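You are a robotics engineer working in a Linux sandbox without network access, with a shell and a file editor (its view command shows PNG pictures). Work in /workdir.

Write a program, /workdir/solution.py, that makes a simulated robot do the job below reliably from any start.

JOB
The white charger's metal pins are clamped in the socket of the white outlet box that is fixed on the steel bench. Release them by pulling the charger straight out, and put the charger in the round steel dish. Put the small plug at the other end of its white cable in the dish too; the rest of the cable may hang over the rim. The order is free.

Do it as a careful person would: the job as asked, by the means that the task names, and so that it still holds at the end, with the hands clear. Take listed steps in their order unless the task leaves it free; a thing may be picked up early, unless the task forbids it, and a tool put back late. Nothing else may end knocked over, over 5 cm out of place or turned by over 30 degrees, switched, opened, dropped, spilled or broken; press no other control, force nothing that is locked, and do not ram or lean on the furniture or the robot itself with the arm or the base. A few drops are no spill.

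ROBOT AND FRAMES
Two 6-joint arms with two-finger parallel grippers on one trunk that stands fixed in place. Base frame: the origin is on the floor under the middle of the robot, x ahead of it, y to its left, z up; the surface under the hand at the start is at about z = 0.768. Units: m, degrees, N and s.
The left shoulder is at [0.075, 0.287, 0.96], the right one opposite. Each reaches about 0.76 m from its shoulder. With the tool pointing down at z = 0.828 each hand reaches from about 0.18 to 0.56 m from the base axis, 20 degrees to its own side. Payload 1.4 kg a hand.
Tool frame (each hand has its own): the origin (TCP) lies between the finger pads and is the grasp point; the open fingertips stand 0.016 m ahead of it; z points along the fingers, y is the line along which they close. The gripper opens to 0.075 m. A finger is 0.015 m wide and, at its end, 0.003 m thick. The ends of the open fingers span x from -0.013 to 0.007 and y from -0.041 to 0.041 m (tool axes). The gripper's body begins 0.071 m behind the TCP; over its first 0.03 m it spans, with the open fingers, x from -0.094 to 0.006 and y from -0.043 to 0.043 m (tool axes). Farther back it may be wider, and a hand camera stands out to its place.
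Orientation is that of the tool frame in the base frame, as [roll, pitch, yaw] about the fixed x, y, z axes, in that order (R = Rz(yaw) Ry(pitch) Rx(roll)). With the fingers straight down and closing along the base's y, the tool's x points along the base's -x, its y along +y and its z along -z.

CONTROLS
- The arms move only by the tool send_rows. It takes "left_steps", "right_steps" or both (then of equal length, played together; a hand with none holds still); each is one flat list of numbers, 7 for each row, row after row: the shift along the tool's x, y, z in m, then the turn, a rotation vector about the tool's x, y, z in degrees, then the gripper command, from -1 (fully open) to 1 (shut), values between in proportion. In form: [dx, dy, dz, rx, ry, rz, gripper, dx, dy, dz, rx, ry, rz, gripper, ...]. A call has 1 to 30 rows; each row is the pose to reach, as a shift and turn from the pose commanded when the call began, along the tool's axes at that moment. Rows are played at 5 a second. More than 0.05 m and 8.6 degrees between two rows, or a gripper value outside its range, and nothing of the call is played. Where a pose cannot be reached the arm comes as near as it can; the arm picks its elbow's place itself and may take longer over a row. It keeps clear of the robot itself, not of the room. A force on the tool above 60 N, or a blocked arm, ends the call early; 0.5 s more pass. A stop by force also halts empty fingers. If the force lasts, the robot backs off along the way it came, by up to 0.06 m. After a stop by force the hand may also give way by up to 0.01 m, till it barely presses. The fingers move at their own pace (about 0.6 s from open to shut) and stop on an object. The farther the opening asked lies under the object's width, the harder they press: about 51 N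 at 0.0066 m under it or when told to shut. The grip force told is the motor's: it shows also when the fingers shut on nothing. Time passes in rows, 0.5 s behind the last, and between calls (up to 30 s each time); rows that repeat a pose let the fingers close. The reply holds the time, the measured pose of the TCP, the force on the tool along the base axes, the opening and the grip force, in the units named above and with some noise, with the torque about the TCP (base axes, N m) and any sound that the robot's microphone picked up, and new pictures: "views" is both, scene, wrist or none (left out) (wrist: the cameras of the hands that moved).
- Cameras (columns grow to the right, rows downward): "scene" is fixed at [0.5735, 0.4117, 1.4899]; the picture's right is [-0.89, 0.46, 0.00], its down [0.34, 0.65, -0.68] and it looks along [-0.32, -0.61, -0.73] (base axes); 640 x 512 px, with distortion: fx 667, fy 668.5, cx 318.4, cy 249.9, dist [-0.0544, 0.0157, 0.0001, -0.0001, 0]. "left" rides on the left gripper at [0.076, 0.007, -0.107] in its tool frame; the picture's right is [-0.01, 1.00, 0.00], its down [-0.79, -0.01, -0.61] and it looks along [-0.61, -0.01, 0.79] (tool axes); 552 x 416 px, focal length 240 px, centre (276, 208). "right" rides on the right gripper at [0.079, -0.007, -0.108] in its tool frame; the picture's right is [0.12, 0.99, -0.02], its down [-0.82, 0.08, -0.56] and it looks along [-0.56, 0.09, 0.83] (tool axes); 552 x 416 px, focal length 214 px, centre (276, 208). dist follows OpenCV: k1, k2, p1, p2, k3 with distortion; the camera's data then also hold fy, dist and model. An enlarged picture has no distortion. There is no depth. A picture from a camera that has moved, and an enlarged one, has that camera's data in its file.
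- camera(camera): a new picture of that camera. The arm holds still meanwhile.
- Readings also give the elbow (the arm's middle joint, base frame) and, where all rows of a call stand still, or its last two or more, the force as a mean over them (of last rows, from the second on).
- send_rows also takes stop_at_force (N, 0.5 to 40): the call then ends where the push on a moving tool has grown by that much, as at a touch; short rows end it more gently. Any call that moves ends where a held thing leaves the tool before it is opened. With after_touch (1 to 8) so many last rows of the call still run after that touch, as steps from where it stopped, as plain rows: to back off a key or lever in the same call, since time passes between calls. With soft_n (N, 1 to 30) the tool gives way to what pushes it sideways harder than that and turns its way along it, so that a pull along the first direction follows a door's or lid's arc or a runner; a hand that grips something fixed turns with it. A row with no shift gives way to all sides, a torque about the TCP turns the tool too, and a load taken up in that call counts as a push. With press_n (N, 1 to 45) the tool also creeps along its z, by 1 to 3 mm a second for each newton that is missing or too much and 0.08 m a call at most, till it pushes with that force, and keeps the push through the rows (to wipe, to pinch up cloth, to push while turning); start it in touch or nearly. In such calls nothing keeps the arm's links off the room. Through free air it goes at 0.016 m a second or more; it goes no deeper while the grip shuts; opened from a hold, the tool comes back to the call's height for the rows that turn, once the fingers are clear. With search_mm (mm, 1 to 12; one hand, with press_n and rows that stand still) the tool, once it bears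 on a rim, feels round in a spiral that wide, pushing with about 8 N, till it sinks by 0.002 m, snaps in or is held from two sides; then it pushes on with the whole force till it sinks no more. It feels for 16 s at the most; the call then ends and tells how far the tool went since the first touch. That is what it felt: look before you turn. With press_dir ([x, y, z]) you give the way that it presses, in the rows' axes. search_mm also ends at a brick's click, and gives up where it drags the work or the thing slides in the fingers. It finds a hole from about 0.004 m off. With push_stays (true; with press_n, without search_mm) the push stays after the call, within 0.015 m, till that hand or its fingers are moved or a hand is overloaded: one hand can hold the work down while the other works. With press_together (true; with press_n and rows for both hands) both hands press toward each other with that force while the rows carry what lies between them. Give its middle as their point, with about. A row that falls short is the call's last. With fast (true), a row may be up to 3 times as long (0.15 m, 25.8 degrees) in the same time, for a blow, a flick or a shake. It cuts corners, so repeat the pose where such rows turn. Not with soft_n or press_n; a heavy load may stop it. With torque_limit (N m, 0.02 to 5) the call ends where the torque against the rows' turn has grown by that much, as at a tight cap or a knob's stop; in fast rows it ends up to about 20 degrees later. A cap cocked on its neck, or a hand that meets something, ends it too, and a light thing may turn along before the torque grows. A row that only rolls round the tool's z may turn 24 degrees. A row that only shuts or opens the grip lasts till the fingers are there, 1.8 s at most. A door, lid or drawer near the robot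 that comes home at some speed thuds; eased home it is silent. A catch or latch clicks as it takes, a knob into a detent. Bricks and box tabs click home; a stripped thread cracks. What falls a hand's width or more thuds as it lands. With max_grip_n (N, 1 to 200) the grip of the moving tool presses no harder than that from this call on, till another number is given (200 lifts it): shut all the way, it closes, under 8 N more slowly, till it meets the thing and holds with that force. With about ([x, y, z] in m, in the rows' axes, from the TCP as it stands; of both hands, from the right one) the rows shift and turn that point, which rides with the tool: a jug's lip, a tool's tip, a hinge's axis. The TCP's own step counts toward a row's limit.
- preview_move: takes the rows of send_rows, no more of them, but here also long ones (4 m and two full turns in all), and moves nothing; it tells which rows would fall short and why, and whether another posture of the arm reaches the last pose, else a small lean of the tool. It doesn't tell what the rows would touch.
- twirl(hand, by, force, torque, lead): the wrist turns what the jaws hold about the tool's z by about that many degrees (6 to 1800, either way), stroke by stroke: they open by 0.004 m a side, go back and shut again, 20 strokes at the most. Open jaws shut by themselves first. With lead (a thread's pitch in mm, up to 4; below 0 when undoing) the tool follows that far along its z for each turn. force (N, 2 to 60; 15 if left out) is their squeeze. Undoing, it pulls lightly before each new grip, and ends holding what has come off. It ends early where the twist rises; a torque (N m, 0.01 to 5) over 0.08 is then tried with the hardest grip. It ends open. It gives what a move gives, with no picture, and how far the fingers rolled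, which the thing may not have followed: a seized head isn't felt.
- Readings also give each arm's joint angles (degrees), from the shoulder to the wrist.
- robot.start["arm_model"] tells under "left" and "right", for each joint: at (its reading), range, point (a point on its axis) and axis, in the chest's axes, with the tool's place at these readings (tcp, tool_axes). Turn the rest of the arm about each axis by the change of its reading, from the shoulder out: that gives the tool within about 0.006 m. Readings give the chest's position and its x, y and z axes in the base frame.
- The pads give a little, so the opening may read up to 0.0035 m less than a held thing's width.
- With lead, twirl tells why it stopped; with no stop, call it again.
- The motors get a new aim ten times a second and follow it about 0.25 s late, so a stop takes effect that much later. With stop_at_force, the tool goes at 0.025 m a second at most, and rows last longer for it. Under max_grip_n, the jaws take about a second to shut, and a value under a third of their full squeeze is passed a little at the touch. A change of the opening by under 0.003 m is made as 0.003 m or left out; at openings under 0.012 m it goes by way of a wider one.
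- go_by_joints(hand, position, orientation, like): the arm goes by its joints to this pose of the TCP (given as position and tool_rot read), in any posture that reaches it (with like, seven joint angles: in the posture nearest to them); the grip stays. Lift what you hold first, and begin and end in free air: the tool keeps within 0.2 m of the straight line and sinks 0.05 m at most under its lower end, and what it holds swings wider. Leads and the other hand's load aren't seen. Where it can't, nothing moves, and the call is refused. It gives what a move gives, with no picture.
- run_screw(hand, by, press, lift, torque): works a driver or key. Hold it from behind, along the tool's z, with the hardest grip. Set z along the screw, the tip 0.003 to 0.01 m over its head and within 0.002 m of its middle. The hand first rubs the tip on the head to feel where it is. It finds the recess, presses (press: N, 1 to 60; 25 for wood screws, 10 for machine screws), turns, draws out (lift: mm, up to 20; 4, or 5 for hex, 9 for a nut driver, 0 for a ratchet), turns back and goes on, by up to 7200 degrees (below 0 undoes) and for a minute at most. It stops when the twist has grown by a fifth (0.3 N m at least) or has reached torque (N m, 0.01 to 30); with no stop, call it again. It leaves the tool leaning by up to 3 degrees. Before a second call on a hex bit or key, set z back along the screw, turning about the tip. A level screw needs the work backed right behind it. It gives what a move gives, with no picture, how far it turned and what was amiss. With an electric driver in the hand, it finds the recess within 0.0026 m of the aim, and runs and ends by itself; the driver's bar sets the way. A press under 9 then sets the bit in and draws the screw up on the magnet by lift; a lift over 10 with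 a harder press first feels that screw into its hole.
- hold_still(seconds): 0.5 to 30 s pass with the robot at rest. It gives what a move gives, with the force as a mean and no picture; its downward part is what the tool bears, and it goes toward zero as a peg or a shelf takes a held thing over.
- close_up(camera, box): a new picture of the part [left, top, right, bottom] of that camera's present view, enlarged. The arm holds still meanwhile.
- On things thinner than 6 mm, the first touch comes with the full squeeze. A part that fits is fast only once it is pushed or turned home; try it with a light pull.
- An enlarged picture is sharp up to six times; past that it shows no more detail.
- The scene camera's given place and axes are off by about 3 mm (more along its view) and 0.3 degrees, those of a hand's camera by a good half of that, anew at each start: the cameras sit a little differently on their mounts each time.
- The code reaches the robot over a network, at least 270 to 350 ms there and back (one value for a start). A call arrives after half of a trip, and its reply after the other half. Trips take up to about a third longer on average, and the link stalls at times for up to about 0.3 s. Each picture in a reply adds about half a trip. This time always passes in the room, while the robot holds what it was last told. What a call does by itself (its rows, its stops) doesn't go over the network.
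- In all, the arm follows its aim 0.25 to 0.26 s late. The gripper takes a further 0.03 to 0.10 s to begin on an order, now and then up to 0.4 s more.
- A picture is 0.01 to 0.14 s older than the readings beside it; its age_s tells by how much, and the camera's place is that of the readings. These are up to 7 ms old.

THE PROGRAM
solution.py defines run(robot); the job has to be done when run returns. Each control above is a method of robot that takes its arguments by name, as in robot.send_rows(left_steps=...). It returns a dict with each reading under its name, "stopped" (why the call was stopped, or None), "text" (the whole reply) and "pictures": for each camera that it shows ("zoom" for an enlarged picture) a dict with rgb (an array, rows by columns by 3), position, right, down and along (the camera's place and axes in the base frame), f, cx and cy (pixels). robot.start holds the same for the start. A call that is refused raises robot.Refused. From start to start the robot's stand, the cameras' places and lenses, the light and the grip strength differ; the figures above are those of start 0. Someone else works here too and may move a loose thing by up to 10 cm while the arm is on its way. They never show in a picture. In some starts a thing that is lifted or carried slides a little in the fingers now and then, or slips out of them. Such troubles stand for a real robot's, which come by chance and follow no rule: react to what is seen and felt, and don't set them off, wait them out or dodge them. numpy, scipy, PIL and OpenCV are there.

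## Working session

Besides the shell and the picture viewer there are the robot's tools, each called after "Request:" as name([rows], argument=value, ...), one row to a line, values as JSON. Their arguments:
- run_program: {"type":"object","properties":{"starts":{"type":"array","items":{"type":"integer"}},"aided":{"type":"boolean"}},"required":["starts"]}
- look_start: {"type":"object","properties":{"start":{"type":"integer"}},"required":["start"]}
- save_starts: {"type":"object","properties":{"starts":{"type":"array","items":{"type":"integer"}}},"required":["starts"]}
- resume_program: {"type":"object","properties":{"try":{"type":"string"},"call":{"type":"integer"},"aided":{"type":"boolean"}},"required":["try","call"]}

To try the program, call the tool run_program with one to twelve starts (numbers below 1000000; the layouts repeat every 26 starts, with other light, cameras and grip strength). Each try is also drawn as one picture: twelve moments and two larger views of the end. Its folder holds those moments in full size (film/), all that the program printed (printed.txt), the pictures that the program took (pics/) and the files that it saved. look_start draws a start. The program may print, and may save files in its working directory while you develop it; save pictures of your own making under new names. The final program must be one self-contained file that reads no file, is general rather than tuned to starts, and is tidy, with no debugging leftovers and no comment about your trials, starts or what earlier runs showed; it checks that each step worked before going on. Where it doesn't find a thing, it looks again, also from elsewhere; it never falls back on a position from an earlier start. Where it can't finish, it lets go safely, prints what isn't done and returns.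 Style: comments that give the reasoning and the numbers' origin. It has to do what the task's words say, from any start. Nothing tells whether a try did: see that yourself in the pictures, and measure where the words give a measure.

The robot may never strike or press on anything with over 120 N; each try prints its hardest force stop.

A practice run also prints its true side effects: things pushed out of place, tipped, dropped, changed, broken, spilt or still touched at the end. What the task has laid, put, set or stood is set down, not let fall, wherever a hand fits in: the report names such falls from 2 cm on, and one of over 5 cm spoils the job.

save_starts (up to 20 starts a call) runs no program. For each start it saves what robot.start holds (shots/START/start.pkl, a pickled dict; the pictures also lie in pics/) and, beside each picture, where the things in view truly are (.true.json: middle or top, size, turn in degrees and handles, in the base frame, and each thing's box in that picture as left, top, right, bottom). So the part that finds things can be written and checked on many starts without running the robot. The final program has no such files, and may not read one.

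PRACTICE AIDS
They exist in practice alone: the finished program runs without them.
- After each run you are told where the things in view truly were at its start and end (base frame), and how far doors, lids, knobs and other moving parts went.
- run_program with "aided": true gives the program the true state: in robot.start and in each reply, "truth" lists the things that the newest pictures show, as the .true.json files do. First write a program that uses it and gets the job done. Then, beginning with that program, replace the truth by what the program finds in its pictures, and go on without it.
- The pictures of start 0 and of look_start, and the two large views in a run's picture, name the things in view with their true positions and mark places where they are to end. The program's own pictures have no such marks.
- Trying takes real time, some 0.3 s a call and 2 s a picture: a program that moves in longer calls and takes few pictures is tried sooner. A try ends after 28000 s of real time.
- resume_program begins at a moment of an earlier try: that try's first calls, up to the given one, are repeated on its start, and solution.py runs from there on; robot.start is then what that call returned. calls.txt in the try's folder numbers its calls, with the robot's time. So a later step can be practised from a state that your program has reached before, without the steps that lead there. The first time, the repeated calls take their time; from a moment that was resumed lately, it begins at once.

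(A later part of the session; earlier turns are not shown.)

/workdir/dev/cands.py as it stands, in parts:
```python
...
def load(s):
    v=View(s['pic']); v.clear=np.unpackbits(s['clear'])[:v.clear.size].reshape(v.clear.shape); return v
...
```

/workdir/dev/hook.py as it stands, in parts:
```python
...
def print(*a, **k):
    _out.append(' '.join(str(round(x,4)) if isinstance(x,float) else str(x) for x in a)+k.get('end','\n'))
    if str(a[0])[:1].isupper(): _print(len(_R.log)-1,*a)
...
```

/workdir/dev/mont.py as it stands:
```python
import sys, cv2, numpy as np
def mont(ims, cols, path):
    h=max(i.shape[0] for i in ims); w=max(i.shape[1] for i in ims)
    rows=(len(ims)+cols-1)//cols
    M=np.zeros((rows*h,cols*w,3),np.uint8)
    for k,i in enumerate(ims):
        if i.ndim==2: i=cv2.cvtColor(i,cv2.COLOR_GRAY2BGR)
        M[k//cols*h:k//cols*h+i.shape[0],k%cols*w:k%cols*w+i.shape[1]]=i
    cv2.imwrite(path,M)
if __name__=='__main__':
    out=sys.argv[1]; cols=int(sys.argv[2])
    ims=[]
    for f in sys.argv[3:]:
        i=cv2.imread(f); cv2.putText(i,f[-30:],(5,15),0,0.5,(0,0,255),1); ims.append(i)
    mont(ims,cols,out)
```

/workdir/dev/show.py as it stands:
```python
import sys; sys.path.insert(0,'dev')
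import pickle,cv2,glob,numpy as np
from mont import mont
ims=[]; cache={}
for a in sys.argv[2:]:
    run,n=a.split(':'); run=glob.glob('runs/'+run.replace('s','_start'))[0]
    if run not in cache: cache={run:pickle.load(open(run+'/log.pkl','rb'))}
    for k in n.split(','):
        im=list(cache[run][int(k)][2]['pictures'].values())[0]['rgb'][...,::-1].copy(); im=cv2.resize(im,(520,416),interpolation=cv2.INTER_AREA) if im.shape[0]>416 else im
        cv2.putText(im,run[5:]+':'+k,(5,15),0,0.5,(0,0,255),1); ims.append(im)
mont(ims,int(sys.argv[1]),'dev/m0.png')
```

```bash
cd /workdir && grep "search dish 0.6" runs/020_start110/trace.txt | cut -c1-30 | tr '\n' ';'; python3 - <<'E'
import pickle,numpy as np
for s in (104,110):
    L=pickle.load(open(f'runs/020_start{s}/log.pkl','rb')); last=None
    for i,(n,k,r) in enumerate(L):
        for t in r.get('truth',[]):
            if t['name']=='steel parts dish' and (last is None or np.abs(np.array(t['centre'])-last).max()>0.002): last=np.array(t['centre']); print(s,i,last)
E
echo == 122; grep -vE "sight|search dish|^outlet" runs/020_start122/trace.txt | sed 's/tug [0-9]* None //g; s/hd.roll.lean//' | cut -c1-90 | head -75
```

```text
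19-19 search dish 0.6 scene 0.;29-29 search dish 0.6 scene 0.;59-59 search dish 0.6 scene 0.;107-107 search dish 0.6 scene ;145-145 search dish 0.6 scene ;186-186 search dish 0.6 scene ;104 0 [ 0.476 -0.157  0.788]
104 61 [ 0.476 -0.156  0.794]
104 62 [ 0.476 -0.158  0.797]
104 63 [ 0.476 -0.158  0.799]
104 64 [ 0.476 -0.159  0.804]
104 69 [ 0.474 -0.172  0.788]
104 162 [ 0.476 -0.172  0.788]
104 165 [ 0.477 -0.174  0.788]
110 0 [0.559 0.263 0.798]
110 50 [0.557 0.258 0.798]
110 72 [0.554 0.262 0.81 ]
110 73 [0.551 0.27  0.829]
110 74 [0.549 0.274 0.834]
110 75 [0.55  0.286 0.838]
110 82 [0.549 0.28  0.837]
110 83 [0.546 0.239 0.81 ]
110 84 [0.541 0.231 0.798]
110 85 [0.536 0.21  0.798]
110 88 [0.557 0.178 0.798]
110 100 [0.559 0.175 0.798]
== 122
3-3 search outlet box 0.6 scene 0.47 err [-6.  -3.8 -4.1] yaw 0 tilt 90
6-6 search plug 0.6 scene 0.5 err [-7.5 -3.9 -3.2] yaw 0 tilt 90
10-10 search plug 0.02 left None true [0.438, 0.169, 0.775] -29.0 tilt 90
11-11 search plug 0.12 scene 0.49 err [-7.5 -3.9 -3.2] yaw 0 tilt 90
With the plug: it is no longer where it was.
16-16 search plug 0.6 scene 0.49 err [-7.4 -3.8 -3.2] yaw -0 tilt 90
18-18 search plug 0.02 left 0.46 err [-9.6 -5.5 -3.2] yaw 0 tilt 90
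grasp plug 0.0
21-21 search plug 0.02 left 0.48 err [-9.4 -7.3 -3.2] yaw 0 tilt 90
24 touch_down 7 4.4  [-118.7   -0.3   14.8]
31 shut left 0.0104  [-118.4   -1.4   14.7]
set plug 2.3
FAULT drop plug at r 0.102 width 0.0
With the plug: held thing left.
44-44 search plug 0.6 scene 0.54 err [-7.9 -3.8 -3.2] yaw -0 tilt 90
46-46 search plug 0.02 left 0.51 err [-10.1  -8.1  -3.2] yaw 0 tilt 90
grasp plug 2.9
49-49 search plug 0.02 left 0.47 err [-7.9 -8.8 -3.2] yaw 0 tilt 90
52 touch_down 7 4.7  [59.4 -5.8 15.1]
59 shut left 0.0107  [59.  -4.2 15.3]
set plug 1.3
set plug 1.5
68 touch_down 7 5.7  [20.2 -0.1 25.2]
81-81 search plug 0.06 scene 0.5 err [-11.1  -3.7  -6.7] yaw 0 tilt 85
98 shut right 0.0372  [140.4   0.1   4.1]
   heard 107 pop
tug 28 pop set charger 30.6
113 touch_down 8 -0.1  [140.4   1.2   4.3]
127-127 search plug 0.06 scene 0.47 err [-11.1  -3.6  -6.7] yaw -0 tilt 85
128-128 search charger 0.6 scene 0.48 err [-6.6 -2.5 -3.4] yaw 1 tilt 90
130-130 search charger 0.02 left 0.4 err [-6.9 -0.8 -3.4] yaw -1 tilt 90
grasp charger 0.0
133-133 search charger 0.02 left 0.41 err [-6.1 -4.  -3.4] yaw -1 tilt 90
136 touch_down 7 5.2  [-39.   -0.2  14.9]
143 shut left 0.0372  [-39.   -0.3  15.2]
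set charger 0.7
FAULT drop charger at r 0.150 width 0.0
With the charger: held thing left.
156-156 search plug 0.06 scene 0.39 err [-11.2  -3.9  -6.7] yaw -0 tilt 83
157-157 search charger 0.6 scene 0.57 err [-5.9 -1.8 -3.4] yaw 1 tilt 90
159-159 search charger 0.02 left 0.36 err [-6.8 -3.5 -3.4] yaw -1 tilt 90
grasp charger 0.3
162-162 search charger 0.02 left 0.45 err [-7.1 -5.8 -3.4] yaw -1 tilt 90
165 touch_down 7 5.5  [-24.7  -2.9  15.1]
172 shut left 0.039  [-24.7  -1.8  15.8]
set charger 0.1
178 touch_down 8 6.6  [-10.2  -0.5  16.1]
192-192 search plug 0.06 scene None true [0.599, 0.155, 0.793] -133.0 tilt 100
194-195 search plug 0.06 left None true [0.599, 0.155, 0.793] -133.0 tilt 100
197-198 search plug 0.06 left None true [0.599, 0.155, 0.793] -133.0 tilt 100
201-207 search plug 0.12 left None true [0.599, 0.155, 0.793] -133.0 tilt 100
210-225 search plug 0.3 scene None true [0.599, 0.155, 0.793] -133.0 tilt 100
226-226 search charger 0.06 scene 0.51 err [-5.9 -1.7 -3.9] yaw 2 tilt 89
227-263 search plug 0.6 scene None true [0.599, 0.155, 0.793] -133.0 tilt 100
266-302 search plug 0.6 scene 0.25 err [-120.3 -562.8  -21.2] yaw -177 tilt 100
306-306 search plug 0.02 right None true [0.599, 0.155, 0.793] -133.0 tilt 100
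307-309 search plug 0.12 scene None true [0.599, 0.155, 0.793] -133.0 tilt 100
310-317 search plug 0.12 right None true [0.599, 0.155, 0.793] -133.0 tilt 100
grasp plug 1.8
320-320 search plug 0.02 right None true [0.599, 0.155, 0.793] -133.0 tilt 100
321-323 search plug 0.12 scene None true [0.599, 0.155, 0.793] -133.0 tilt 100
324-329 search plug 0.12 right None true [0.599, 0.155, 0.793] -133.0 tilt 100
With the plug: nothing to touch where it was expected.
344-344 search charger 0.06 scene 0.53 err [-6.  -1.8 -3.9] yaw 2 tilt 89
345-374 search plug 0.6 scene None true [0.599, 0.155, 0.793] -133.0 tilt 100
377-406 search plug 0.6 scene None true [0.599, 0.155, 0.793] -133.0 tilt 100
410-417 search plug 0.3 left 0.33 err [-410.  -513.   -21.2] yaw -172 tilt 100
420-420 search plug 0.02 right None true [0.599, 0.155, 0.793] -133.0 tilt 100
421-422 search plug 0.12 scene None true [0.599, 0.155, 0.793] -133.0 tilt 100
423-427 search plug 0.12 right None true [0.599, 0.155, 0.793] -133.0 tilt 100
grasp plug 4.7
With the plug: a pose was out of reach.
433-433 search charger 0.06 scene 0.52 err [-6.  -1.9 -3.9] yaw 2 tilt 89
434-463 search plug 0.6 scene None true [0.599, 0.155, 0.793] -133.0 tilt 100
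466-495 search plug 0.6 scene None true [0.599, 0.155, 0.793] -133.0 tilt 100
```

```bash
cd /workdir && grep -E "search dish 0.6|^outlet" runs/020_start114/trace.txt | cut -c1-60; python3 dev/show.py 4 020s114:40,41,110 020s110:66 020s122:192,194,197,201; python3 - <<'E'
import pickle,numpy as np,glob
for d in sorted(glob.glob('runs/01[348]*/log.pkl')):
    L=pickle.load(open(d,'rb')); first={}; out=set()
    for i,(n,k,r) in enumerate(L):
        for t in r.get('truth',[]):
            c=np.array(t['centre']); f=first.setdefault(t['name'],c)
            if np.abs(c-f).max()>0.008 and 'charg' not in t['name']: out.add(t['name'])
    if out: print(d,out)
E
```

```text
outlet 0.36 0.6
41-47 search dish 0.6 scene 0.4 err [ 4.5 -2.1 -7.2] yaw 0 t
outlet 0.36 0.58
57-81 search dish 0.6 scene 0.34 err [ 7.6 -1.2 -7.1] yaw 0 
outlet 0.37 0.59
109-109 search dish 0.6 scene 0.37 err [ 6.  -1.8 -7.1] yaw 
outlet 0.34 -0.05
148-173 search dish 0.6 scene 0.31 err [ 6.3 -3.5 -7.1] yaw 
outlet 0.35 -0.05
188-212 search dish 0.6 scene 0.31 err [ 6.5 -3.  -7.1] yaw 
```

View /workdir/dev/m0.png

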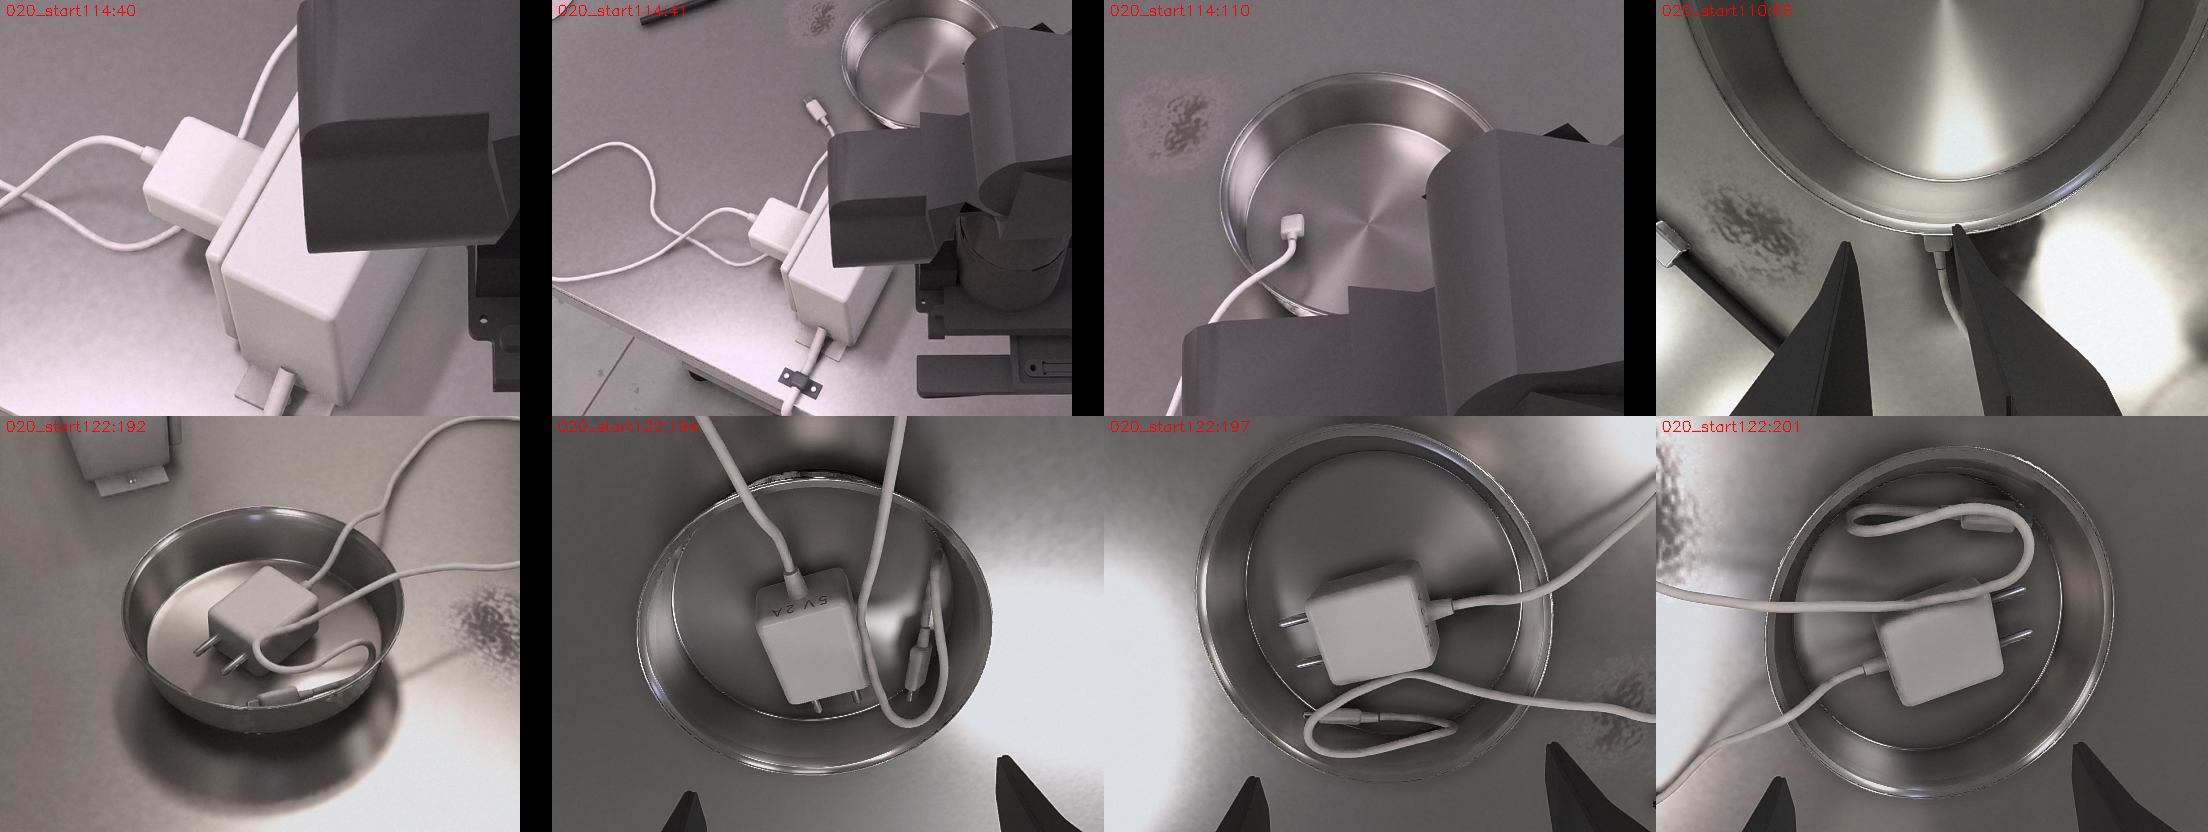

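```bash
cd /workdir && ls dev && cat dev/mk.sh && wc -l dev/vis.py dev/mot.py dev/job.py dev/hook.py dev/fault.py && cat dev/vis.py
```

```text
b13.pkl
b13.png
b14.pkl
b14.png
b15.pkl
b15.png
b25.pkl
b25.png
b29.pkl
b29.png
b6.pkl
b6.png
calib.py
cand
cands.py
comp.py
e3.sh
ev.pkl
ev.py
exp.py
exp2.py
exp3.py
fault.py
feat.py
final.py
geo.py
hook.py
job.py
job_b.py
kin.py
last.py
m.png
m0.png
m1.png
m2.png
m3.png
m4.png
mk.sh
mkset.py
mont.py
mot.py
mot_old.py
res.py
set
show.py
small.pkl
small.py
sol_019.py
t1.py
t2.py
t3.py
t4.py
t5.py
t6.py
t7.py
v1.py
vis.py
vis_b.py
vis_old.py
cd /workdir; cat dev/vis.py dev/mot.py dev/job.py > dev/final.py; cat dev/final.py dev/hook.py > solution.py; python3 -c "import solution"; rm -rf __pycache__
  408 dev/vis.py
  205 dev/mot.py
  419 dev/job.py
   54 dev/hook.py
   31 dev/fault.py
 1117 total
from contextlib import suppress
from dataclasses import dataclass, replace

import cv2
import numpy as np
from scipy.spatial.transform import Rotation

X, Y, Z = np.eye(3)
FULL_OPENING = 0.075
FINGER = np.array([[0.006, -0.1, 0.025], [0.006, -0.058, 0.025], [0.006, -0.029, 0.011], [0.006, -0.008, 0.007],
                   [0.005, 0.015, 0.003], [-0.011, 0.013, 0.003], [-0.03, -0.005, 0.007], [-0.05, -0.024, 0.01],
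                   [-0.07, -0.038, 0.014], [-0.09, -0.046, 0.018], [-0.094, -0.1, 0.025]])


# ------------------------------------------------------------------------------------------ geometry

def unit(v):
    return v / np.maximum(np.linalg.norm(v, axis=-1, keepdims=True), 1e-12)


def dot(a, b):
    return (a * b).sum(-1)


def flat(v):
    """The length of vectors as seen from above."""
    return np.hypot(v[..., 0], v[..., 1])


def bearing(v):
    return np.degrees(np.arctan2(v[..., 1], v[..., 0]))


def tilt(v):
    """The angle between a line and the vertical."""
    return np.degrees(np.arctan2(flat(v), abs(v[..., 2])))


def wrap(degrees):
    return (degrees + 180) % 360 - 180


def turn(axis, degrees):
    return cv2.Rodrigues(axis * np.radians(degrees))[0]


def turn_of(matrix):
    return Rotation.from_matrix(matrix).as_rotvec(degrees=True)


def slid(v, sight, height):
    """Points or directions, moved along a line of sight to a height."""
    return v + sight * (height - v[..., 2:]) / sight[2]


def grid(*values):
    """All combinations of the values, one to a row."""
    return np.stack(np.meshgrid(*values, indexing='ij'), -1).reshape(-1, len(values))


def lattice(low, high):
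    return grid(*np.linspace(low, high, 3).T)


def upright(heading, lean=0.0, roll=0.0):
    """Tool axes with the fingers down and their wings (tool -x) toward the heading, which the tips lean to."""
    angles = np.stack(np.broadcast_arrays(heading, roll, np.negative(lean)), -1)
    return Rotation.from_euler('ZXY', angles, degrees=True).as_matrix() * [-1, 1, -1]


# ------------------------------------------------------------------------------------------ pictures

class View:
    """A picture with its camera. Only edges are used: on glaring steel, white may look light or dark."""

    AXES = 'right', 'down', 'along'
    BINS = 12

    def __init__(self, picture):
        self.grey = picture['rgb'].astype(np.float32).mean(2)
        self.eye = np.array(picture['position'], float)
        self.axes = np.array([picture[name] for name in self.AXES], float)
        self.focal = np.array([picture['f'], picture.get('fy', picture['f'])])
        self.centre = np.array([picture['cx'], picture['cy']])
        self.dist = picture.get('dist')
        self.size = np.array(self.grey.shape[::-1])
        self.clear = np.ones(self.grey.shape, np.uint8)
        smooth = cv2.GaussianBlur(self.grey, (0, 0), 1.0)
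        self.slope = np.dstack([cv2.Scharr(smooth, -1, 1, 0), cv2.Scharr(smooth, -1, 0, 1)]) / 32
        self.faint = max(3 * np.median(np.linalg.norm(self.slope, axis=2)), 1.0)  # what the grain reaches
        self.fields = {}

    def project(self, points):
        local = (points - self.eye) @ self.axes.T
        plane = local[..., :2] / np.maximum(local[..., 2:], 1e-3)
        if self.dist is not None:
            r2 = np.minimum((plane ** 2).sum(-1, keepdims=True), 2)
            plane = plane * (1 + r2 * (self.dist[0] + r2 * (self.dist[1] + r2 * self.dist[4])))
        return plane * self.focal + self.centre

    def scale(self, point):
        """Pixels to the metre at that point."""
        return self.focal[0] / max((point - self.eye) @ self.axes[2], 0.02)

    def hide(self, points):
        """Marks what a convex body covers as telling nothing."""
        hull = cv2.convexHull(np.clip(self.project(points), -2e4, 2e4).astype(np.int32))
        cv2.fillConvexPoly(self.clear, hull, 0)
        cv2.polylines(self.clear, [hull], True, 0, int(self.focal[0] * 0.04))

    def index(self, pixels, margin=2):
        """Rows, columns, and whether the picture shows these pixels."""
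        at = np.rint(pixels).astype(int)
        inside = ((at >= margin) & (at < self.size - margin)).all(-1)
        at = at * inside[..., None]
        return at[..., 1], at[..., 0], inside & (self.clear[at[..., 1], at[..., 0]] > 0)

    def field(self, slack):
        """For each pixel and direction, how surely an edge runs that way within `slack` pixels."""
        slack = round(2 ** (round(2 * np.log2(max(slack, 1))) / 2), 1)
        if slack not in self.fields:
            steep = cv2.morphologyEx(np.linalg.norm(self.slope, axis=2), cv2.MORPH_TOPHAT, np.ones((11, 11)))
            whole = [np.rint(self.slope[..., k] * 64).astype(np.int16) for k in (0, 1)]
            thin = cv2.Canny(*whole, 32 * self.faint, 32 * self.faint, L2gradient=True)
            angle = np.arctan2(self.slope[..., 0], -self.slope[..., 1])
            strength = (thin > 0) * self.clear * steep ** 2 / (steep ** 2 + self.faint ** 2)
            layers = [strength * np.cos(angle - np.pi * k / self.BINS) ** 16 for k in range(self.BINS)]
            layers = [cv2.GaussianBlur(layer.astype(np.float32), (0, 0), slack) for layer in layers]
            layers = np.minimum(np.dstack(layers) * slack * np.sqrt(2 * np.pi), 1)
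            self.fields[slack] = layers - layers.mean(2, keepdims=True)  # clutter has no one direction
        return self.fields[slack]

    def response(self, points, tangents, slack):
        pixels = self.project(points)
        way = self.project(points + 0.001 * tangents) - pixels
        k = np.rint(bearing(way) * self.BINS / 180).astype(int) % self.BINS
        rows, columns, shown = self.index(pixels)
        return self.field(slack)[rows, columns, k] * shown, shown

    def nearest_edges(self, points, tangents, reach):
        """For bits of outline: their pixels, their normals, how far along these an edge lies, and how good it is."""
        pixels = self.project(points)
        normal = unit(self.project(points + 0.001 * tangents) - pixels)[:, ::-1] * [1, -1]
        steps = np.arange(-np.ceil(2 * reach) - 1, np.ceil(2 * reach) + 1.1, 0.5)
        probes = (pixels[:, None] + steps[:, None] * normal[:, None]).astype(np.float32)
        slope = cv2.remap(self.slope, probes, None, cv2.INTER_LINEAR, borderMode=cv2.BORDER_REPLICATE)
        across = dot(slope, normal[:, None]) ** 2
        good = across / (across + self.faint ** 2) * (across / (dot(slope, slope) + 1e-9)) ** 6
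        good[:, 1:-1] *= (across[:, 1:-1] >= across[:, :-2]) & (across[:, 1:-1] > across[:, 2:])
        good[:, [0, -1]] = 0
        good *= np.exp(-0.5 * (steps / reach) ** 2)
        return pixels, normal, steps[good.argmax(1)], good.max(1) * self.index(pixels)[2]


# -------------------------------------------------------------------------------------------- things

def pooled(parts, axis=-1):
    """The geometric mean of the scores of an outline's parts, so that a missing one tells."""
    return (np.maximum(parts, 0) + 0.05).prod(axis) ** (1 / parts.shape[axis]) - 0.05


class Blocks:
    """A shape of rounded blocks, each (x from, x to, half width, z from, z to, edge radius, weight)."""

    def __init__(self, blocks, spacing):
        self.limits = np.array([[[b[0], -b[2], b[3]], [b[1], b[2], b[4]]] for b in blocks])
        rows = []
        for number, ((low, high), (*_, radius, weight)) in enumerate(zip(self.limits, blocks)):
            half = (high - low) / 2 - radius
            for k, a, b in grid([0, 1, 2], [-1, 1], [-1, 1]):
                along, first, second = np.roll(np.eye(3), -k, 0) * [[1], [a], [b]]
                count = round(2 * half[k] / spacing)
                for share in (2 * np.arange(count) + 1) / max(count, 1) - 1:
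                    core = (low + high) / 2 + half * (first + second + share * along)
                    rows.append([*core, *along, *first, *second, radius, weight, number])
        rows = np.array(rows)
        self.core, self.along, self.first, self.second = np.split(rows[:, :12], 4, 1)
        self.radius, self.weight, self.owner = rows[:, 12:].T

    def edges(self, eye):
        """Points, directions and weights of the edges seen from the eye. Inner creases are often faint."""
        sight = unit(eye - self.core) + 1e-9
        a, b = dot(self.first, sight)[:, None], dot(self.second, sight)[:, None]
        crease = (a > 0) & (b > 0)
        outward = unit(np.where(crease, self.first + self.second, self.first * abs(b) + self.second * abs(a)))
        points = self.core + self.radius[:, None] * outward
        weights = self.weight * np.where(crease, 0.5, (a > 0) | (b > 0))[:, 0]
        for number, (low, high) in enumerate(self.limits):
            t = (np.array([low + 0.0004, high - 0.0004])[:, None] - points) / sight
            enter, leave = t.min(0).max(1), t.max(0).min(1)
            weights = weights * ((self.owner == number) | (leave < np.maximum(enter, 0)))
        seen = weights > 0
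        return points[seen], self.along[seen], weights[seen], np.zeros(seen.sum(), int)

    def likeness(self, view, thing):
        return 1.0

    def distance(self, points):
        """From the nearest block; negative inside it."""
        over = np.maximum(self.limits[:, 0] - points[..., None, :], points[..., None, :] - self.limits[:, 1])
        return (np.linalg.norm(np.maximum(over, 0), axis=-1) + np.minimum(over.max(-1), 0)).min(-1)


class CableEnd(Blocks):
    """Charger or plug, about the middle of its white body: blocks on one axis, each (x from, x to, width, height,
    edge radius, weight). They are the body, the strain relief toward +x, the metal toward -x, and some cable."""

    def __init__(self, blocks, spacing):
        super().__init__([(a, b, w / 2, -h / 2, h / 2, *rest) for a, b, w, h, *rest in blocks], spacing)
        self.half = self.limits[0, 1]
        self.body = np.concatenate([lattice(low, high) for low, high in self.limits[:3]])

    def facing(self, eye):
        """The normal of that long face of the body which shows best, and the way across the body in the picture."""
        normal = Z if abs(eye[2]) * self.half[1] > abs(eye[1]) * self.half[2] else Y
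        return np.sign(eye @ normal) * normal, unit(np.array([0, -eye[2], eye[1]]))

    def edges(self, eye):
        """Any bundle of lines fits the long sides. So the outline has six parts that must all show: the body's
        two ends, its two sides, and the two sides of the cable. Its lower edges lie in shade and count little."""
        points, tangents, weights, _ = super().edges(eye)
        normal, across = self.facing(eye)
        metal, tail = points[:, 0] < -self.half[0] - 1e-6, points[:, 0] > self.half[0] + 1e-6
        side = tangents[:, 0] > 0
        weights = np.where(metal | tail, weights, np.where(points @ normal > 0, 1, 0.25))
        weights = weights * np.where(side, 1, (tangents @ across) ** 4)
        return points, tangents, weights, np.where(side, 2 + (points @ across > 0) + 2 * tail, points[:, 0] > 0)

    def likeness(self, view, thing):
        """Face and strain relief are of one matt plastic: even, and unlike what lies on either side of them.
        Seen edge-on, the body is much like any rod, so such poses count less."""
        normal, across = self.facing(thing.to_own(view.eye))
        breadth = abs(across) @ self.half
        face = (grid(np.linspace(-0.7, 0.7, 6), [-0.4, 0, 0.4]) @ [X, np.cross(X, normal)] + normal) * self.half
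        relief = np.outer(self.limits[1, 1, 0] - np.linspace(0.002, 0.006, 3), X) + 0.001 * thing.axes[2]
        line, aside = np.outer(np.linspace(-0.7, 2.2, 10), X * self.half), (breadth + 0.002) * across
        own, left, right = (view.grey[view.index(view.project(thing.to_base(points)))[:2]]
                            for points in (np.r_[face, relief], line + aside, line - aside))
        grain = 0.07 * own.mean() + 1  # with the shading of the round parts
        contrast = min(abs(left - own.mean()).mean(), abs(right - own.mean()).mean())
        return min(breadth / self.half[1], 1) * min(contrast / grain, 1) / (1 + (own.std() / grain / 2) ** 2)


class Bowl:
    """The dish at its usual size: rim, floor, and the floor's height over the bench."""

    RADIUS, HEIGHT, FLOOR_RADIUS, FLOOR = 0.074, 0.0415, 0.062, 0.0125

    def edges(self, eye):
        angle = np.linspace(0, 2 * np.pi, 72, endpoint=False)
        ring = np.c_[np.cos(angle), np.sin(angle), 0 * angle]
        floor = ring * self.FLOOR_RADIUS + self.FLOOR * Z
        sight = eye - floor
        seen = flat(floor + sight * (self.HEIGHT - self.FLOOR) / sight[:, 2:]) < self.RADIUS - 0.005
        points = np.r_[ring * self.RADIUS + (self.HEIGHT - 0.001) * Z, floor[seen]]
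        return points, np.cross(Z, np.r_[ring, ring[seen]]), np.ones(len(points)), np.zeros(len(points), int)

    def likeness(self, view, thing):
        return 1.0

    def distance(self, points):
        """From the sloping wall."""
        wall = np.array([self.RADIUS - self.FLOOR_RADIUS, self.HEIGHT - self.FLOOR])
        off = np.stack([flat(points) - self.FLOOR_RADIUS, points[..., 2] - self.FLOOR], -1)
        return flat(off - np.clip(off @ wall / (wall @ wall), -0.4, 1)[..., None] * wall) - 0.002


@dataclass(eq=False)
class Thing:
    """A shape at a pose."""

    shape: object
    place: np.ndarray
    axes: np.ndarray
    size: float = 1.0
    score: float = 0.0

    def to_base(self, points):
        return self.place + np.multiply(points, self.size) @ self.axes.T

    def to_own(self, points):
        return (points - self.place) @ self.axes / self.size

    def within(self, place, axes):
        """The same thing, told in the frame of that pose."""
        return replace(self, place=(self.place - place) @ axes, axes=axes.T @ self.axes)

    def carried(self, place, axes):
        return replace(self, place=place + axes @ self.place, axes=axes @ self.axes)

    def changed(self, change, pivot):
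        """Shifted, turned (radians) about the pivot and enlarged by seven numbers."""
        grown = replace(self, place=(self.place - pivot) * (1 + change[6]), size=self.size * (1 + change[6]))
        return grown.carried(pivot + change[:3], cv2.Rodrigues(change[3:6])[0])

    def distance(self, points):
        return self.shape.distance(self.to_own(points)) * self.size

    def edges(self, view):
        """Points and directions of the outline, and their weights, one column for each of its parts."""
        points, tangents, weights, parts = self.shape.edges(self.to_own(view.eye))
        weights = weights[:, None] * np.eye(parts.max() + 1)[parts]
        return self.to_base(points), tangents @ self.axes.T, weights / (weights.sum(0) + 1e-9)

    def match(self, view):
        """How well the picture bears the pose out. Up to two fifths of the thing may be out of sight."""
        points, tangents, weights = self.edges(view)
        response, shown = view.response(points, tangents, 1.4)
        return pooled(response @ weights / np.maximum(shown @ weights, 0.6)) * self.shape.likeness(view, self)


def snap(view, thing, pivot, spread, change, slack):
    """Draws the outline onto the nearest edges, by least squares with a shrinking reach."""
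    for reach in np.geomspace(max(slack, 2), 1.5, 10):
        points, tangents, weights = thing.changed(change, pivot).edges(view)
        pixels, normal, miss, good = view.nearest_edges(points, tangents, reach)
        pull = np.stack([dot(view.project(points + 1e-4 * axis) - pixels, normal) for axis in (X, Y, Z)], 1) / 1e-4
        lever = points - pivot - change[:3]
        slopes = np.c_[pull, np.cross(lever, pull), dot(lever, pull)]
        weighted = slopes.T * weights.mean(1) * len(weights) * good / reach ** 2
        change = change + np.linalg.solve(weighted @ slopes + np.diag(spread ** -2),
                                          weighted @ miss - change / spread ** 2)
    return change


def fit(view, thing, spread, slack, pivot=None, tries=1000, keep=4):
    """The best pose near a guess. `spread` is the guess's doubt: shifts in m, turns in degrees, size."""
    pivot = thing.place if pivot is None else pivot
    spread = np.maximum(np.r_[spread[:3], np.radians(spread[3:6]), spread[6]], 1e-5)
    changes = np.random.default_rng(0).normal(size=(tries, 7)) * spread
    changes[0] = 0
    points, tangents, weights = thing.edges(view)
    slack = slack * view.scale(points.mean(0))
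    every = max(len(points) // 100, 1)
    turns = Rotation.from_rotvec(-changes[:, 3:6]).as_matrix()
    moved = pivot + changes[:, None, :3] + (points[::every] - pivot) @ turns * (1 + changes[:, 6, None, None])
    scores = pooled(view.response(moved, tangents[::every] @ turns, slack)[0] @ weights[::every] * every)
    found = []
    for change in changes[np.argsort(-scores)[:keep]]:
        change = snap(view, thing, pivot, spread, change, slack)
        found.append(thing.changed(change, pivot))
        found[-1].score = found[-1].match(view) - 0.003 * ((change / spread) ** 2).sum()
    return max(found, key=lambda one: one.score)


def sweep(view, variants, low, high, step, keep):
    """Slides each variant over a level grid and returns the best poses. The variants share their look-ups,
    which are rounded to the grid and to 15 degrees."""
    middle, count = (low + high) / 2, ((high - low)[:2] / step).astype(int)
    outlines = [variant.carried(middle, np.eye(3)).edges(view) for variant in variants]
    pad = int(max(flat(points - middle).max() for points, _, _ in outlines) / step) + 2
    cells = low + step * grid(*(np.arange(-pad, n + pad) for n in count), [0]).reshape(*(count + 2 * pad), 3)
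    slack = 0.7 * step * view.scale(middle)
    layers, best, which = {}, np.full(count, -1, np.float32), np.zeros(count, int)
    for number, (points, tangents, weights) in enumerate(outlines):
        parts = np.zeros((weights.shape[1], *count), np.float32)
        ways = np.rint(bearing(slid(tangents, view.eye - middle, 0)) / 15) % 12
        for (i, j, level), way, weight in zip(np.rint((points - middle) / step).astype(int), ways, weights):
            if (level, way) not in layers:
                layers[level, way] = view.response(cells + level * step * Z, turn(Z, 15 * way)[:, 0], slack)[0]
            parts[weight.argmax()] += float(weight.max()) * layers[level, way][pad + i:, pad + j:][:count[0], :count[1]]
        total = pooled(parts, 0)
        which[total > best] = number
        best = np.maximum(best, total)
    peaks = np.argwhere(best == cv2.dilate(best, np.ones((5, 5))))
    peaks = peaks[np.argsort(-best[tuple(peaks.T)])[:keep]]
    return [variants[which[i, j]].carried(cells[pad + i, pad + j], np.eye(3)) for i, j in peaks]


@dataclass(eq=False)
class Kind:
    """How to look for one kind of thing."""

    name: str
    variants: list  # the ways in which it may stand on the plane z = 0
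    step: float  # of the search grid, m
    detail: float  # pixels to the metre at which it is judged
    spread: list  # for fit
    sure: float  # score that counts as found: above what clutter reaches


def lying(shape, tilts):
    """The shape at every heading, for each pair of pitch and roll."""
    angles = [(yaw, *tilt) for tilt in tilts for yaw in range(0, 360, 10)]
    frames = Rotation.from_euler('ZYX', angles, degrees=True).as_matrix()
    return [Thing(shape, abs(axes[2]) @ shape.half * Z, axes) for axes in frames]


# Sizes as measured in enlarged pictures. The outlet's origin is under its face plate, with x out of the socket.
BOX_BLOCKS = [(-0.0595, -0.0085, 0.0455, 0, 0.0975, 0.0025, 1),  # housing
              (-0.0085, 0, 0.0415, 0.0105, 0.094, 0.0015, 1),  # face plate
              (-0.0545, -0.0155, 0.0595, 0, 0.002, 0.0005, 0.6)]  # feet
SEAT = np.array([0.02325, 0, 0.052])  # where the charger's origin is while it is plugged in
EMPTY_OUTLET = Blocks(BOX_BLOCKS, 0.005)
FULL_OUTLET = Blocks(BOX_BLOCKS + [(0, 0.0465, 0.019, 0.039, 0.065, 0.0045, 1)], 0.005)
CHARGER_SHAPE = CableEnd([(-0.02325, 0.02325, 0.038, 0.026, 0.0045, 1), (0.021, 0.0345, 0.006, 0.006, 0.0029, 2),
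                          (-0.04, -0.02325, 0.021, 0.004, 0.001, 0), (0.033, 0.05, 0.003, 0.003, 0.0014, 2)], 0.003)
PLUG_SHAPE = CableEnd([(-0.0104, 0.0104, 0.0114, 0.0064, 0.0013, 1), (0.009, 0.019, 0.0042, 0.0042, 0.002, 1.3),
                       (-0.0178, -0.0104, 0.0082, 0.0024, 0.001, 0.4), (0.017, 0.032, 0.003, 0.003, 0.0014, 0.8)], 0.0015)

OUTLET = Kind('outlet box', [Thing(FULL_OUTLET, 0 * Z, turn(Z, yaw)) for yaw in range(0, 360, 6)],
              0.003, 1000, [0.005, 0.005, 0.005, 0, 0, 3, 0], 0.3)
DISH = Kind('dish', [Thing(Bowl(), 0 * Z, np.eye(3), size) for size in np.arange(0.9, 1.13, 0.02)],
            0.002, 1500, [0.002, 0.002, 0.001, 0, 0, 0, 0.015], 0.3)
CHARGER = Kind('charger', lying(CHARGER_SHAPE, [(0, 0), (0, 90)]),
               0.002, 1500, [0.002, 0.002, 0, 8, 8, 4, 0.03], 0.25)
PLUG = Kind('plug', lying(PLUG_SHAPE, [(0, 0)] + [(-15, roll) for roll in range(-72, 73, 36)]),  # the cable tilts it
            0.001, 2400, [0.001, 0.001, 0, 10, 10, 4, 0.04], 0.25)
```

```bash
cd /workdir && cat dev/mot.py
```

```text
# ---------------------------------------------------------------------------------------------- arms

class Trouble(Exception):
    """A step did not work out. The job answers by letting go safely and looking again."""


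class Arm:
    """Closed-form kinematics. Angles in degrees: swing, lift, elbow, wrist pitch, wrist yaw, spin."""

    def __init__(self, start, name):
        model = start['arm_model'][name]
        real = np.any(model['axis'], axis=1)
        chest, origin = np.array(start['chest axes']), np.array(start['chest position'])
        points, axes = np.array(model['point'])[real] @ chest + origin, unit(np.array(model['axis'])[real] @ chest)
        tcp, tool = np.array(model['tcp']) @ chest + origin, (np.array(model['tool_axes']) @ chest).T
        self.base, shoulder, elbow, wrist = points[:4]
        cross = points[5] + axes[5] * ((points[4] - points[5]) @ axes[5])  # where the last two axes meet
        self.cross = (cross - tcp) @ tool
        self.shoulder = np.array([np.hypot(*(shoulder - self.base)[:2]), shoulder[2]])
        self.links = np.linalg.norm([elbow - shoulder, wrist - elbow, cross - wrist], axis=1)
        side = unit(np.cross(Z, cross - self.base))
        sense = np.sign((axes * [Z, side, side, side, np.cross(cross - wrist, side), -tool[:, 2]]).sum(1))
        travel = np.array(model['range'])[real] - np.array(model['at'])[real, None]
        self.low, self.high = np.sort(self.solve(tcp, tool)[0][:, None] + sense[:, None] * travel).T

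    def solve(self, place, axes):
        """Angles for tool poses, and the reach left in m. Beyond its reach the arm points at the pose."""
        upper, fore, short = self.links
        cross = place + axes @ self.cross
        side = unit(np.cross(Z, cross - self.base))
        finger, wing = axes[..., 2], -axes[..., 0]
        link = unit(finger - dot(finger, side)[..., None] * side)
        ahead = np.cross(link, side)
        spin = np.arctan2(dot(np.cross(wing, ahead), finger), dot(wing, ahead))
        pitch = np.pi - np.arctan2(dot(link, np.cross(side, Z)), -link[..., 2])
        out = flat(cross - self.base) - short * np.sin(pitch) - self.shoulder[0]
        up = cross[..., 2] - short * np.cos(pitch) - self.shoulder[1]
        span = np.hypot(out, up)
        bend = np.arccos(np.clip((span ** 2 - upper ** 2 - fore ** 2) / (2 * upper * fore), -1, 0.99))
        lift = np.arctan2(out, up) - np.arctan2(fore * np.sin(bend), upper + fore * np.cos(bend))
        angles = [np.arctan2(-side[..., 0], side[..., 1]), lift, bend, pitch - lift - bend, np.arcsin(dot(finger, side)), spin]
        return np.degrees(np.stack(angles, -1)), upper + fore - span

    def pose(self, angles):
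        slopes = np.radians(np.cumsum(angles[1:4]))
        out, up = self.shoulder + np.array([np.sin(slopes), np.cos(slopes)]) @ self.links
        swing = turn(Z, angles[0])
        axes = swing @ turn(Y, angles[1:4].sum()) @ turn(X, -angles[4]) @ turn(Z, -angles[5])
        return self.base * [1, 1, 0] + swing @ [out, 0, up] - axes @ self.cross, axes

    def jacobian(self, angles, point):
        """Shift (m) of a point given in the tool frame, and turn (degrees), per degree of each joint."""
        place, axes = self.pose(angles)
        nudged = [self.pose(angles + 1e-3 * joint) for joint in np.eye(6)]
        return np.transpose([np.r_[p - place + (a - axes) @ point, turn_of(a @ axes.T)] for p, a in nudged]) / 1e-3


class Hand:
    """One arm with its gripper and camera.

    The fingers truly lie millimetres and degrees from where they are read. That error is kept as `bias`:
    an offset for each joint, which carries over from posture to posture, and a shift, which takes up the
    scene camera's own error. All poses that go in and out are true ones in this sense.
    """

    def __init__(self, robot, name):
        self.robot, self.name, self.arm = robot, name, Arm(robot.start, name)
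        self.bias = np.zeros(9)
        self.doubt = np.diag([1, 3, 5, 5, 3, 3, 0.005, 0.005, 0.005]) ** 2
        self.calibrated = False
        self.load = None  # the held Thing, in the tool frame
        self.note(robot.start)
        self.aim, self.opening = self.joints, self.width
        place, axes = self.arm.pose(self.joints)
        self.picture = robot.start['pictures'][name]
        self.mount = np.array([self.picture['position'] - place, *(self.picture[k] for k in View.AXES)]) @ axes

    def note(self, reply):
        self.reply = reply
        axes = Rotation.from_euler('xyz', reply[self.name + '_tool_rot'], degrees=True).as_matrix()
        self.joints = self.arm.solve(np.array(reply[self.name + '_position']), axes)[0]
        self.width = reply[self.name + '_grip_width']

    def pose(self, joints=None):
        place, axes = self.arm.pose((self.joints if joints is None else joints) + self.bias[:6])
        return place + self.bias[6:], axes

    def joints_for(self, place, axes):
        return self.arm.solve(place - self.bias[6:], axes)[0] - self.bias[:6]

    def spare(self, place, axes):
        """How far poses are inside the arm's range, in m; a degree of joint travel counts as 2.5 mm."""
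        angles, reach = self.arm.solve(place - self.bias[6:], axes)
        angles = angles - self.bias[:6]
        return np.minimum(reach, 0.0025 * np.minimum(angles - self.arm.low, self.arm.high - angles).min(-1))

    def learn(self, seen, known, point):
        """Kalman update of the bias: a fixed thing that is `known` was `seen` by the hand's camera."""
        for _ in range(2):  # the second round removes what the linearisation left
            place, axes = self.pose()
            local = seen.within(place, axes)
            slopes = np.c_[self.arm.jacobian(self.joints + self.bias[:6], local.to_base(point)), np.eye(6, 3)]
            miss = np.r_[known.to_base(point) - seen.to_base(point), turn_of(known.axes @ seen.axes.T)]
            self.doubt = self.doubt + np.diag([0.2] * 6 + [0.0015] * 3) ** 2
            noise = np.diag([0.001] * 3 + [0.7] * 3) ** 2
            gain = self.doubt @ slopes.T @ np.linalg.inv(slopes @ self.doubt @ slopes.T + noise)
            self.bias, self.doubt = self.bias + gain @ miss, self.doubt - gain @ slopes @ self.doubt
            seen = local.carried(*self.pose())
        self.calibrated = True

    def body(self, opening):
        """Point clouds in the tool frame: the two fingers, the camera (a 42 mm block) and any load."""
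        x, z, thick = np.concatenate([np.linspace(a, b, 3, endpoint=False) for a, b in zip(FINGER, FINGER[1:])]).T
        finger = np.r_[np.c_[x, opening / 2 + 0 * x, z], np.c_[x, opening / 2 + thick, z]]
        camera = self.mount[0] + lattice([-0.03, -0.022, -0.025], [0.03, 0.022, 0.003]) @ self.mount[1:]
        return [camera, finger, finger * [1, -1, 1]] + ([self.load.to_base(self.load.shape.body)] if self.load else [])

    def resting(self, frames, point, target):
        """TCP places that put a point of the tool over the target, and the fingertips or the load level with it."""
        lowest = (frames[:, 2] @ np.concatenate(self.body(self.width if self.load else 0.012)).T).min(1)
        return np.c_[(target - frames @ point)[:, :2], target[..., 2] - lowest]

    def view(self, picture=None):
        """A picture of this hand's camera at its true pose, with the fingers and the load masked."""
        place, axes = self.pose()
        eye, *ways = self.mount @ axes.T
        view = View({**(picture or self.picture), 'position': place + eye, **dict(zip(View.AXES, ways))})
        for cloud in self.body(self.width)[1:] + [lattice([-0.094, -0.05, -0.12], [0.006, 0.05, -0.06])]:
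            view.hide(place + cloud @ axes.T)
        return view

    def play(self, path, **options):
        """Sends joint aims as rows. They are kept off the joints' ends and off the straight elbow."""
        path = np.clip(path, np.maximum(self.arm.low + 2, [-180, -180, 8, -180, -180, -180]), self.arm.high - 2)
        longest = np.array([0.045, 8.0]) * (3 if options.get('fast') else 1)  # just under a row's limits
        steps = []
        for start, end in zip([self.aim, *path], path):
            (p, a), (q, b) = self.arm.pose(start), self.arm.pose(end)
            count = int((np.linalg.norm([q - p, turn_of(a.T @ b)], axis=1) / longest).max()) + 1
            steps += list(np.linspace(start, end, count + 1)[1:])
        squeeze = np.clip(1 - 2 * self.opening / FULL_OPENING, -1, 1)
        for first in range(0, len(steps), 30):
            part = steps[first:first + 30]
            origin, frame = self.arm.pose(self.aim)
            rows = [[*(p - origin) @ frame, *turn_of(frame.T @ a), squeeze] for p, a in map(self.arm.pose, part)]
            try:
                self.note(self.robot.send_rows(**{self.name + '_steps': np.ravel(rows).tolist()}, **options))
            except self.robot.Refused as refusal:
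                raise Trouble(str(refusal)) from refusal
            self.aim = part[-1]
            if self.reply['stopped'] or 'out of reach' in self.reply['text']:
                self.aim = self.joints
                raise Trouble(self.reply['stopped'] or 'a pose was out of reach')

    def go(self, place, axes, pace=0.03, within=None):
        """Moves the TCP in a straight line, `pace` m a row. With `within`, makes up for the joints' friction."""
        goal, start = self.joints_for(place, axes), self.pose(self.aim)[0]
        count = int(max(np.linalg.norm(place - start) / pace, np.abs(goal - self.aim).max() / 8)) + 2
        path = [self.joints_for(p, self.pose(q)[1])
                for p, q in zip(np.linspace(start, place, count), np.linspace(self.aim, goal, count))]
        self.play(path[1:] + [goal] * 2)
        for _ in range(5 if within else 0):
            if np.linalg.norm(place - self.pose()[0]) < within:
                break
            self.play([self.aim + np.clip(goal - self.joints, -1.5, 1.5)] * 2)

    def grip(self, opening):
        self.opening = opening
        self.play([self.aim] * 4)

    def eased(self, place, axes, pivot):
        """The pose tilted outward about the pivot by as little as brings it well within reach."""
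        tilts = np.array([turn(unit(np.cross(place - self.arm.base, Z)), degrees) for degrees in range(0, 56, 2)])
        places, frames = pivot + tilts @ (place - pivot), tilts @ axes
        best = np.minimum(self.spare(places, frames), 0.015).argmax()
        return places[best], frames[best]

    def rise(self, height, pace=0.02):
        """Straight up, till the TCP is that high."""
        place, axes = self.pose(self.aim)
        if place[2] < height - 0.005:
            place = np.r_[place[:2], height]
            self.go(*self.eased(place, axes, place), pace)

    def touch_down(self, height):
        """Sinks till something carries the hand, which should be with the TCP at about that height.

        The force reading is too rough for this, but the soft arm just stops: 15 mm of aim beyond a touch
        press with some 4 N. Friction can hold it up as long, so a stop that comes early gets 30 mm.
        """
        aims, heights = [self.aim], [self.pose()[0][2]]
        while heights[-1] > height - 0.02:
            place, axes = self.pose(self.aim)
            self.play([self.joints_for(place - 0.005 * Z, axes)])
            aims.append(self.aim)
            heights.append(self.pose()[0][2])
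            steps = 3 if heights[-1] < height + 0.008 else 6
            if len(heights) > steps and heights[-1 - steps] - heights[-1] < 0.0013 * steps:
                self.play([aims[-steps]])
                if heights[-1] > height + 0.02:
                    raise Trouble('something is in the way under the hand')
                return heights[-1] - height
        raise Trouble('nothing to touch where it was expected')
```

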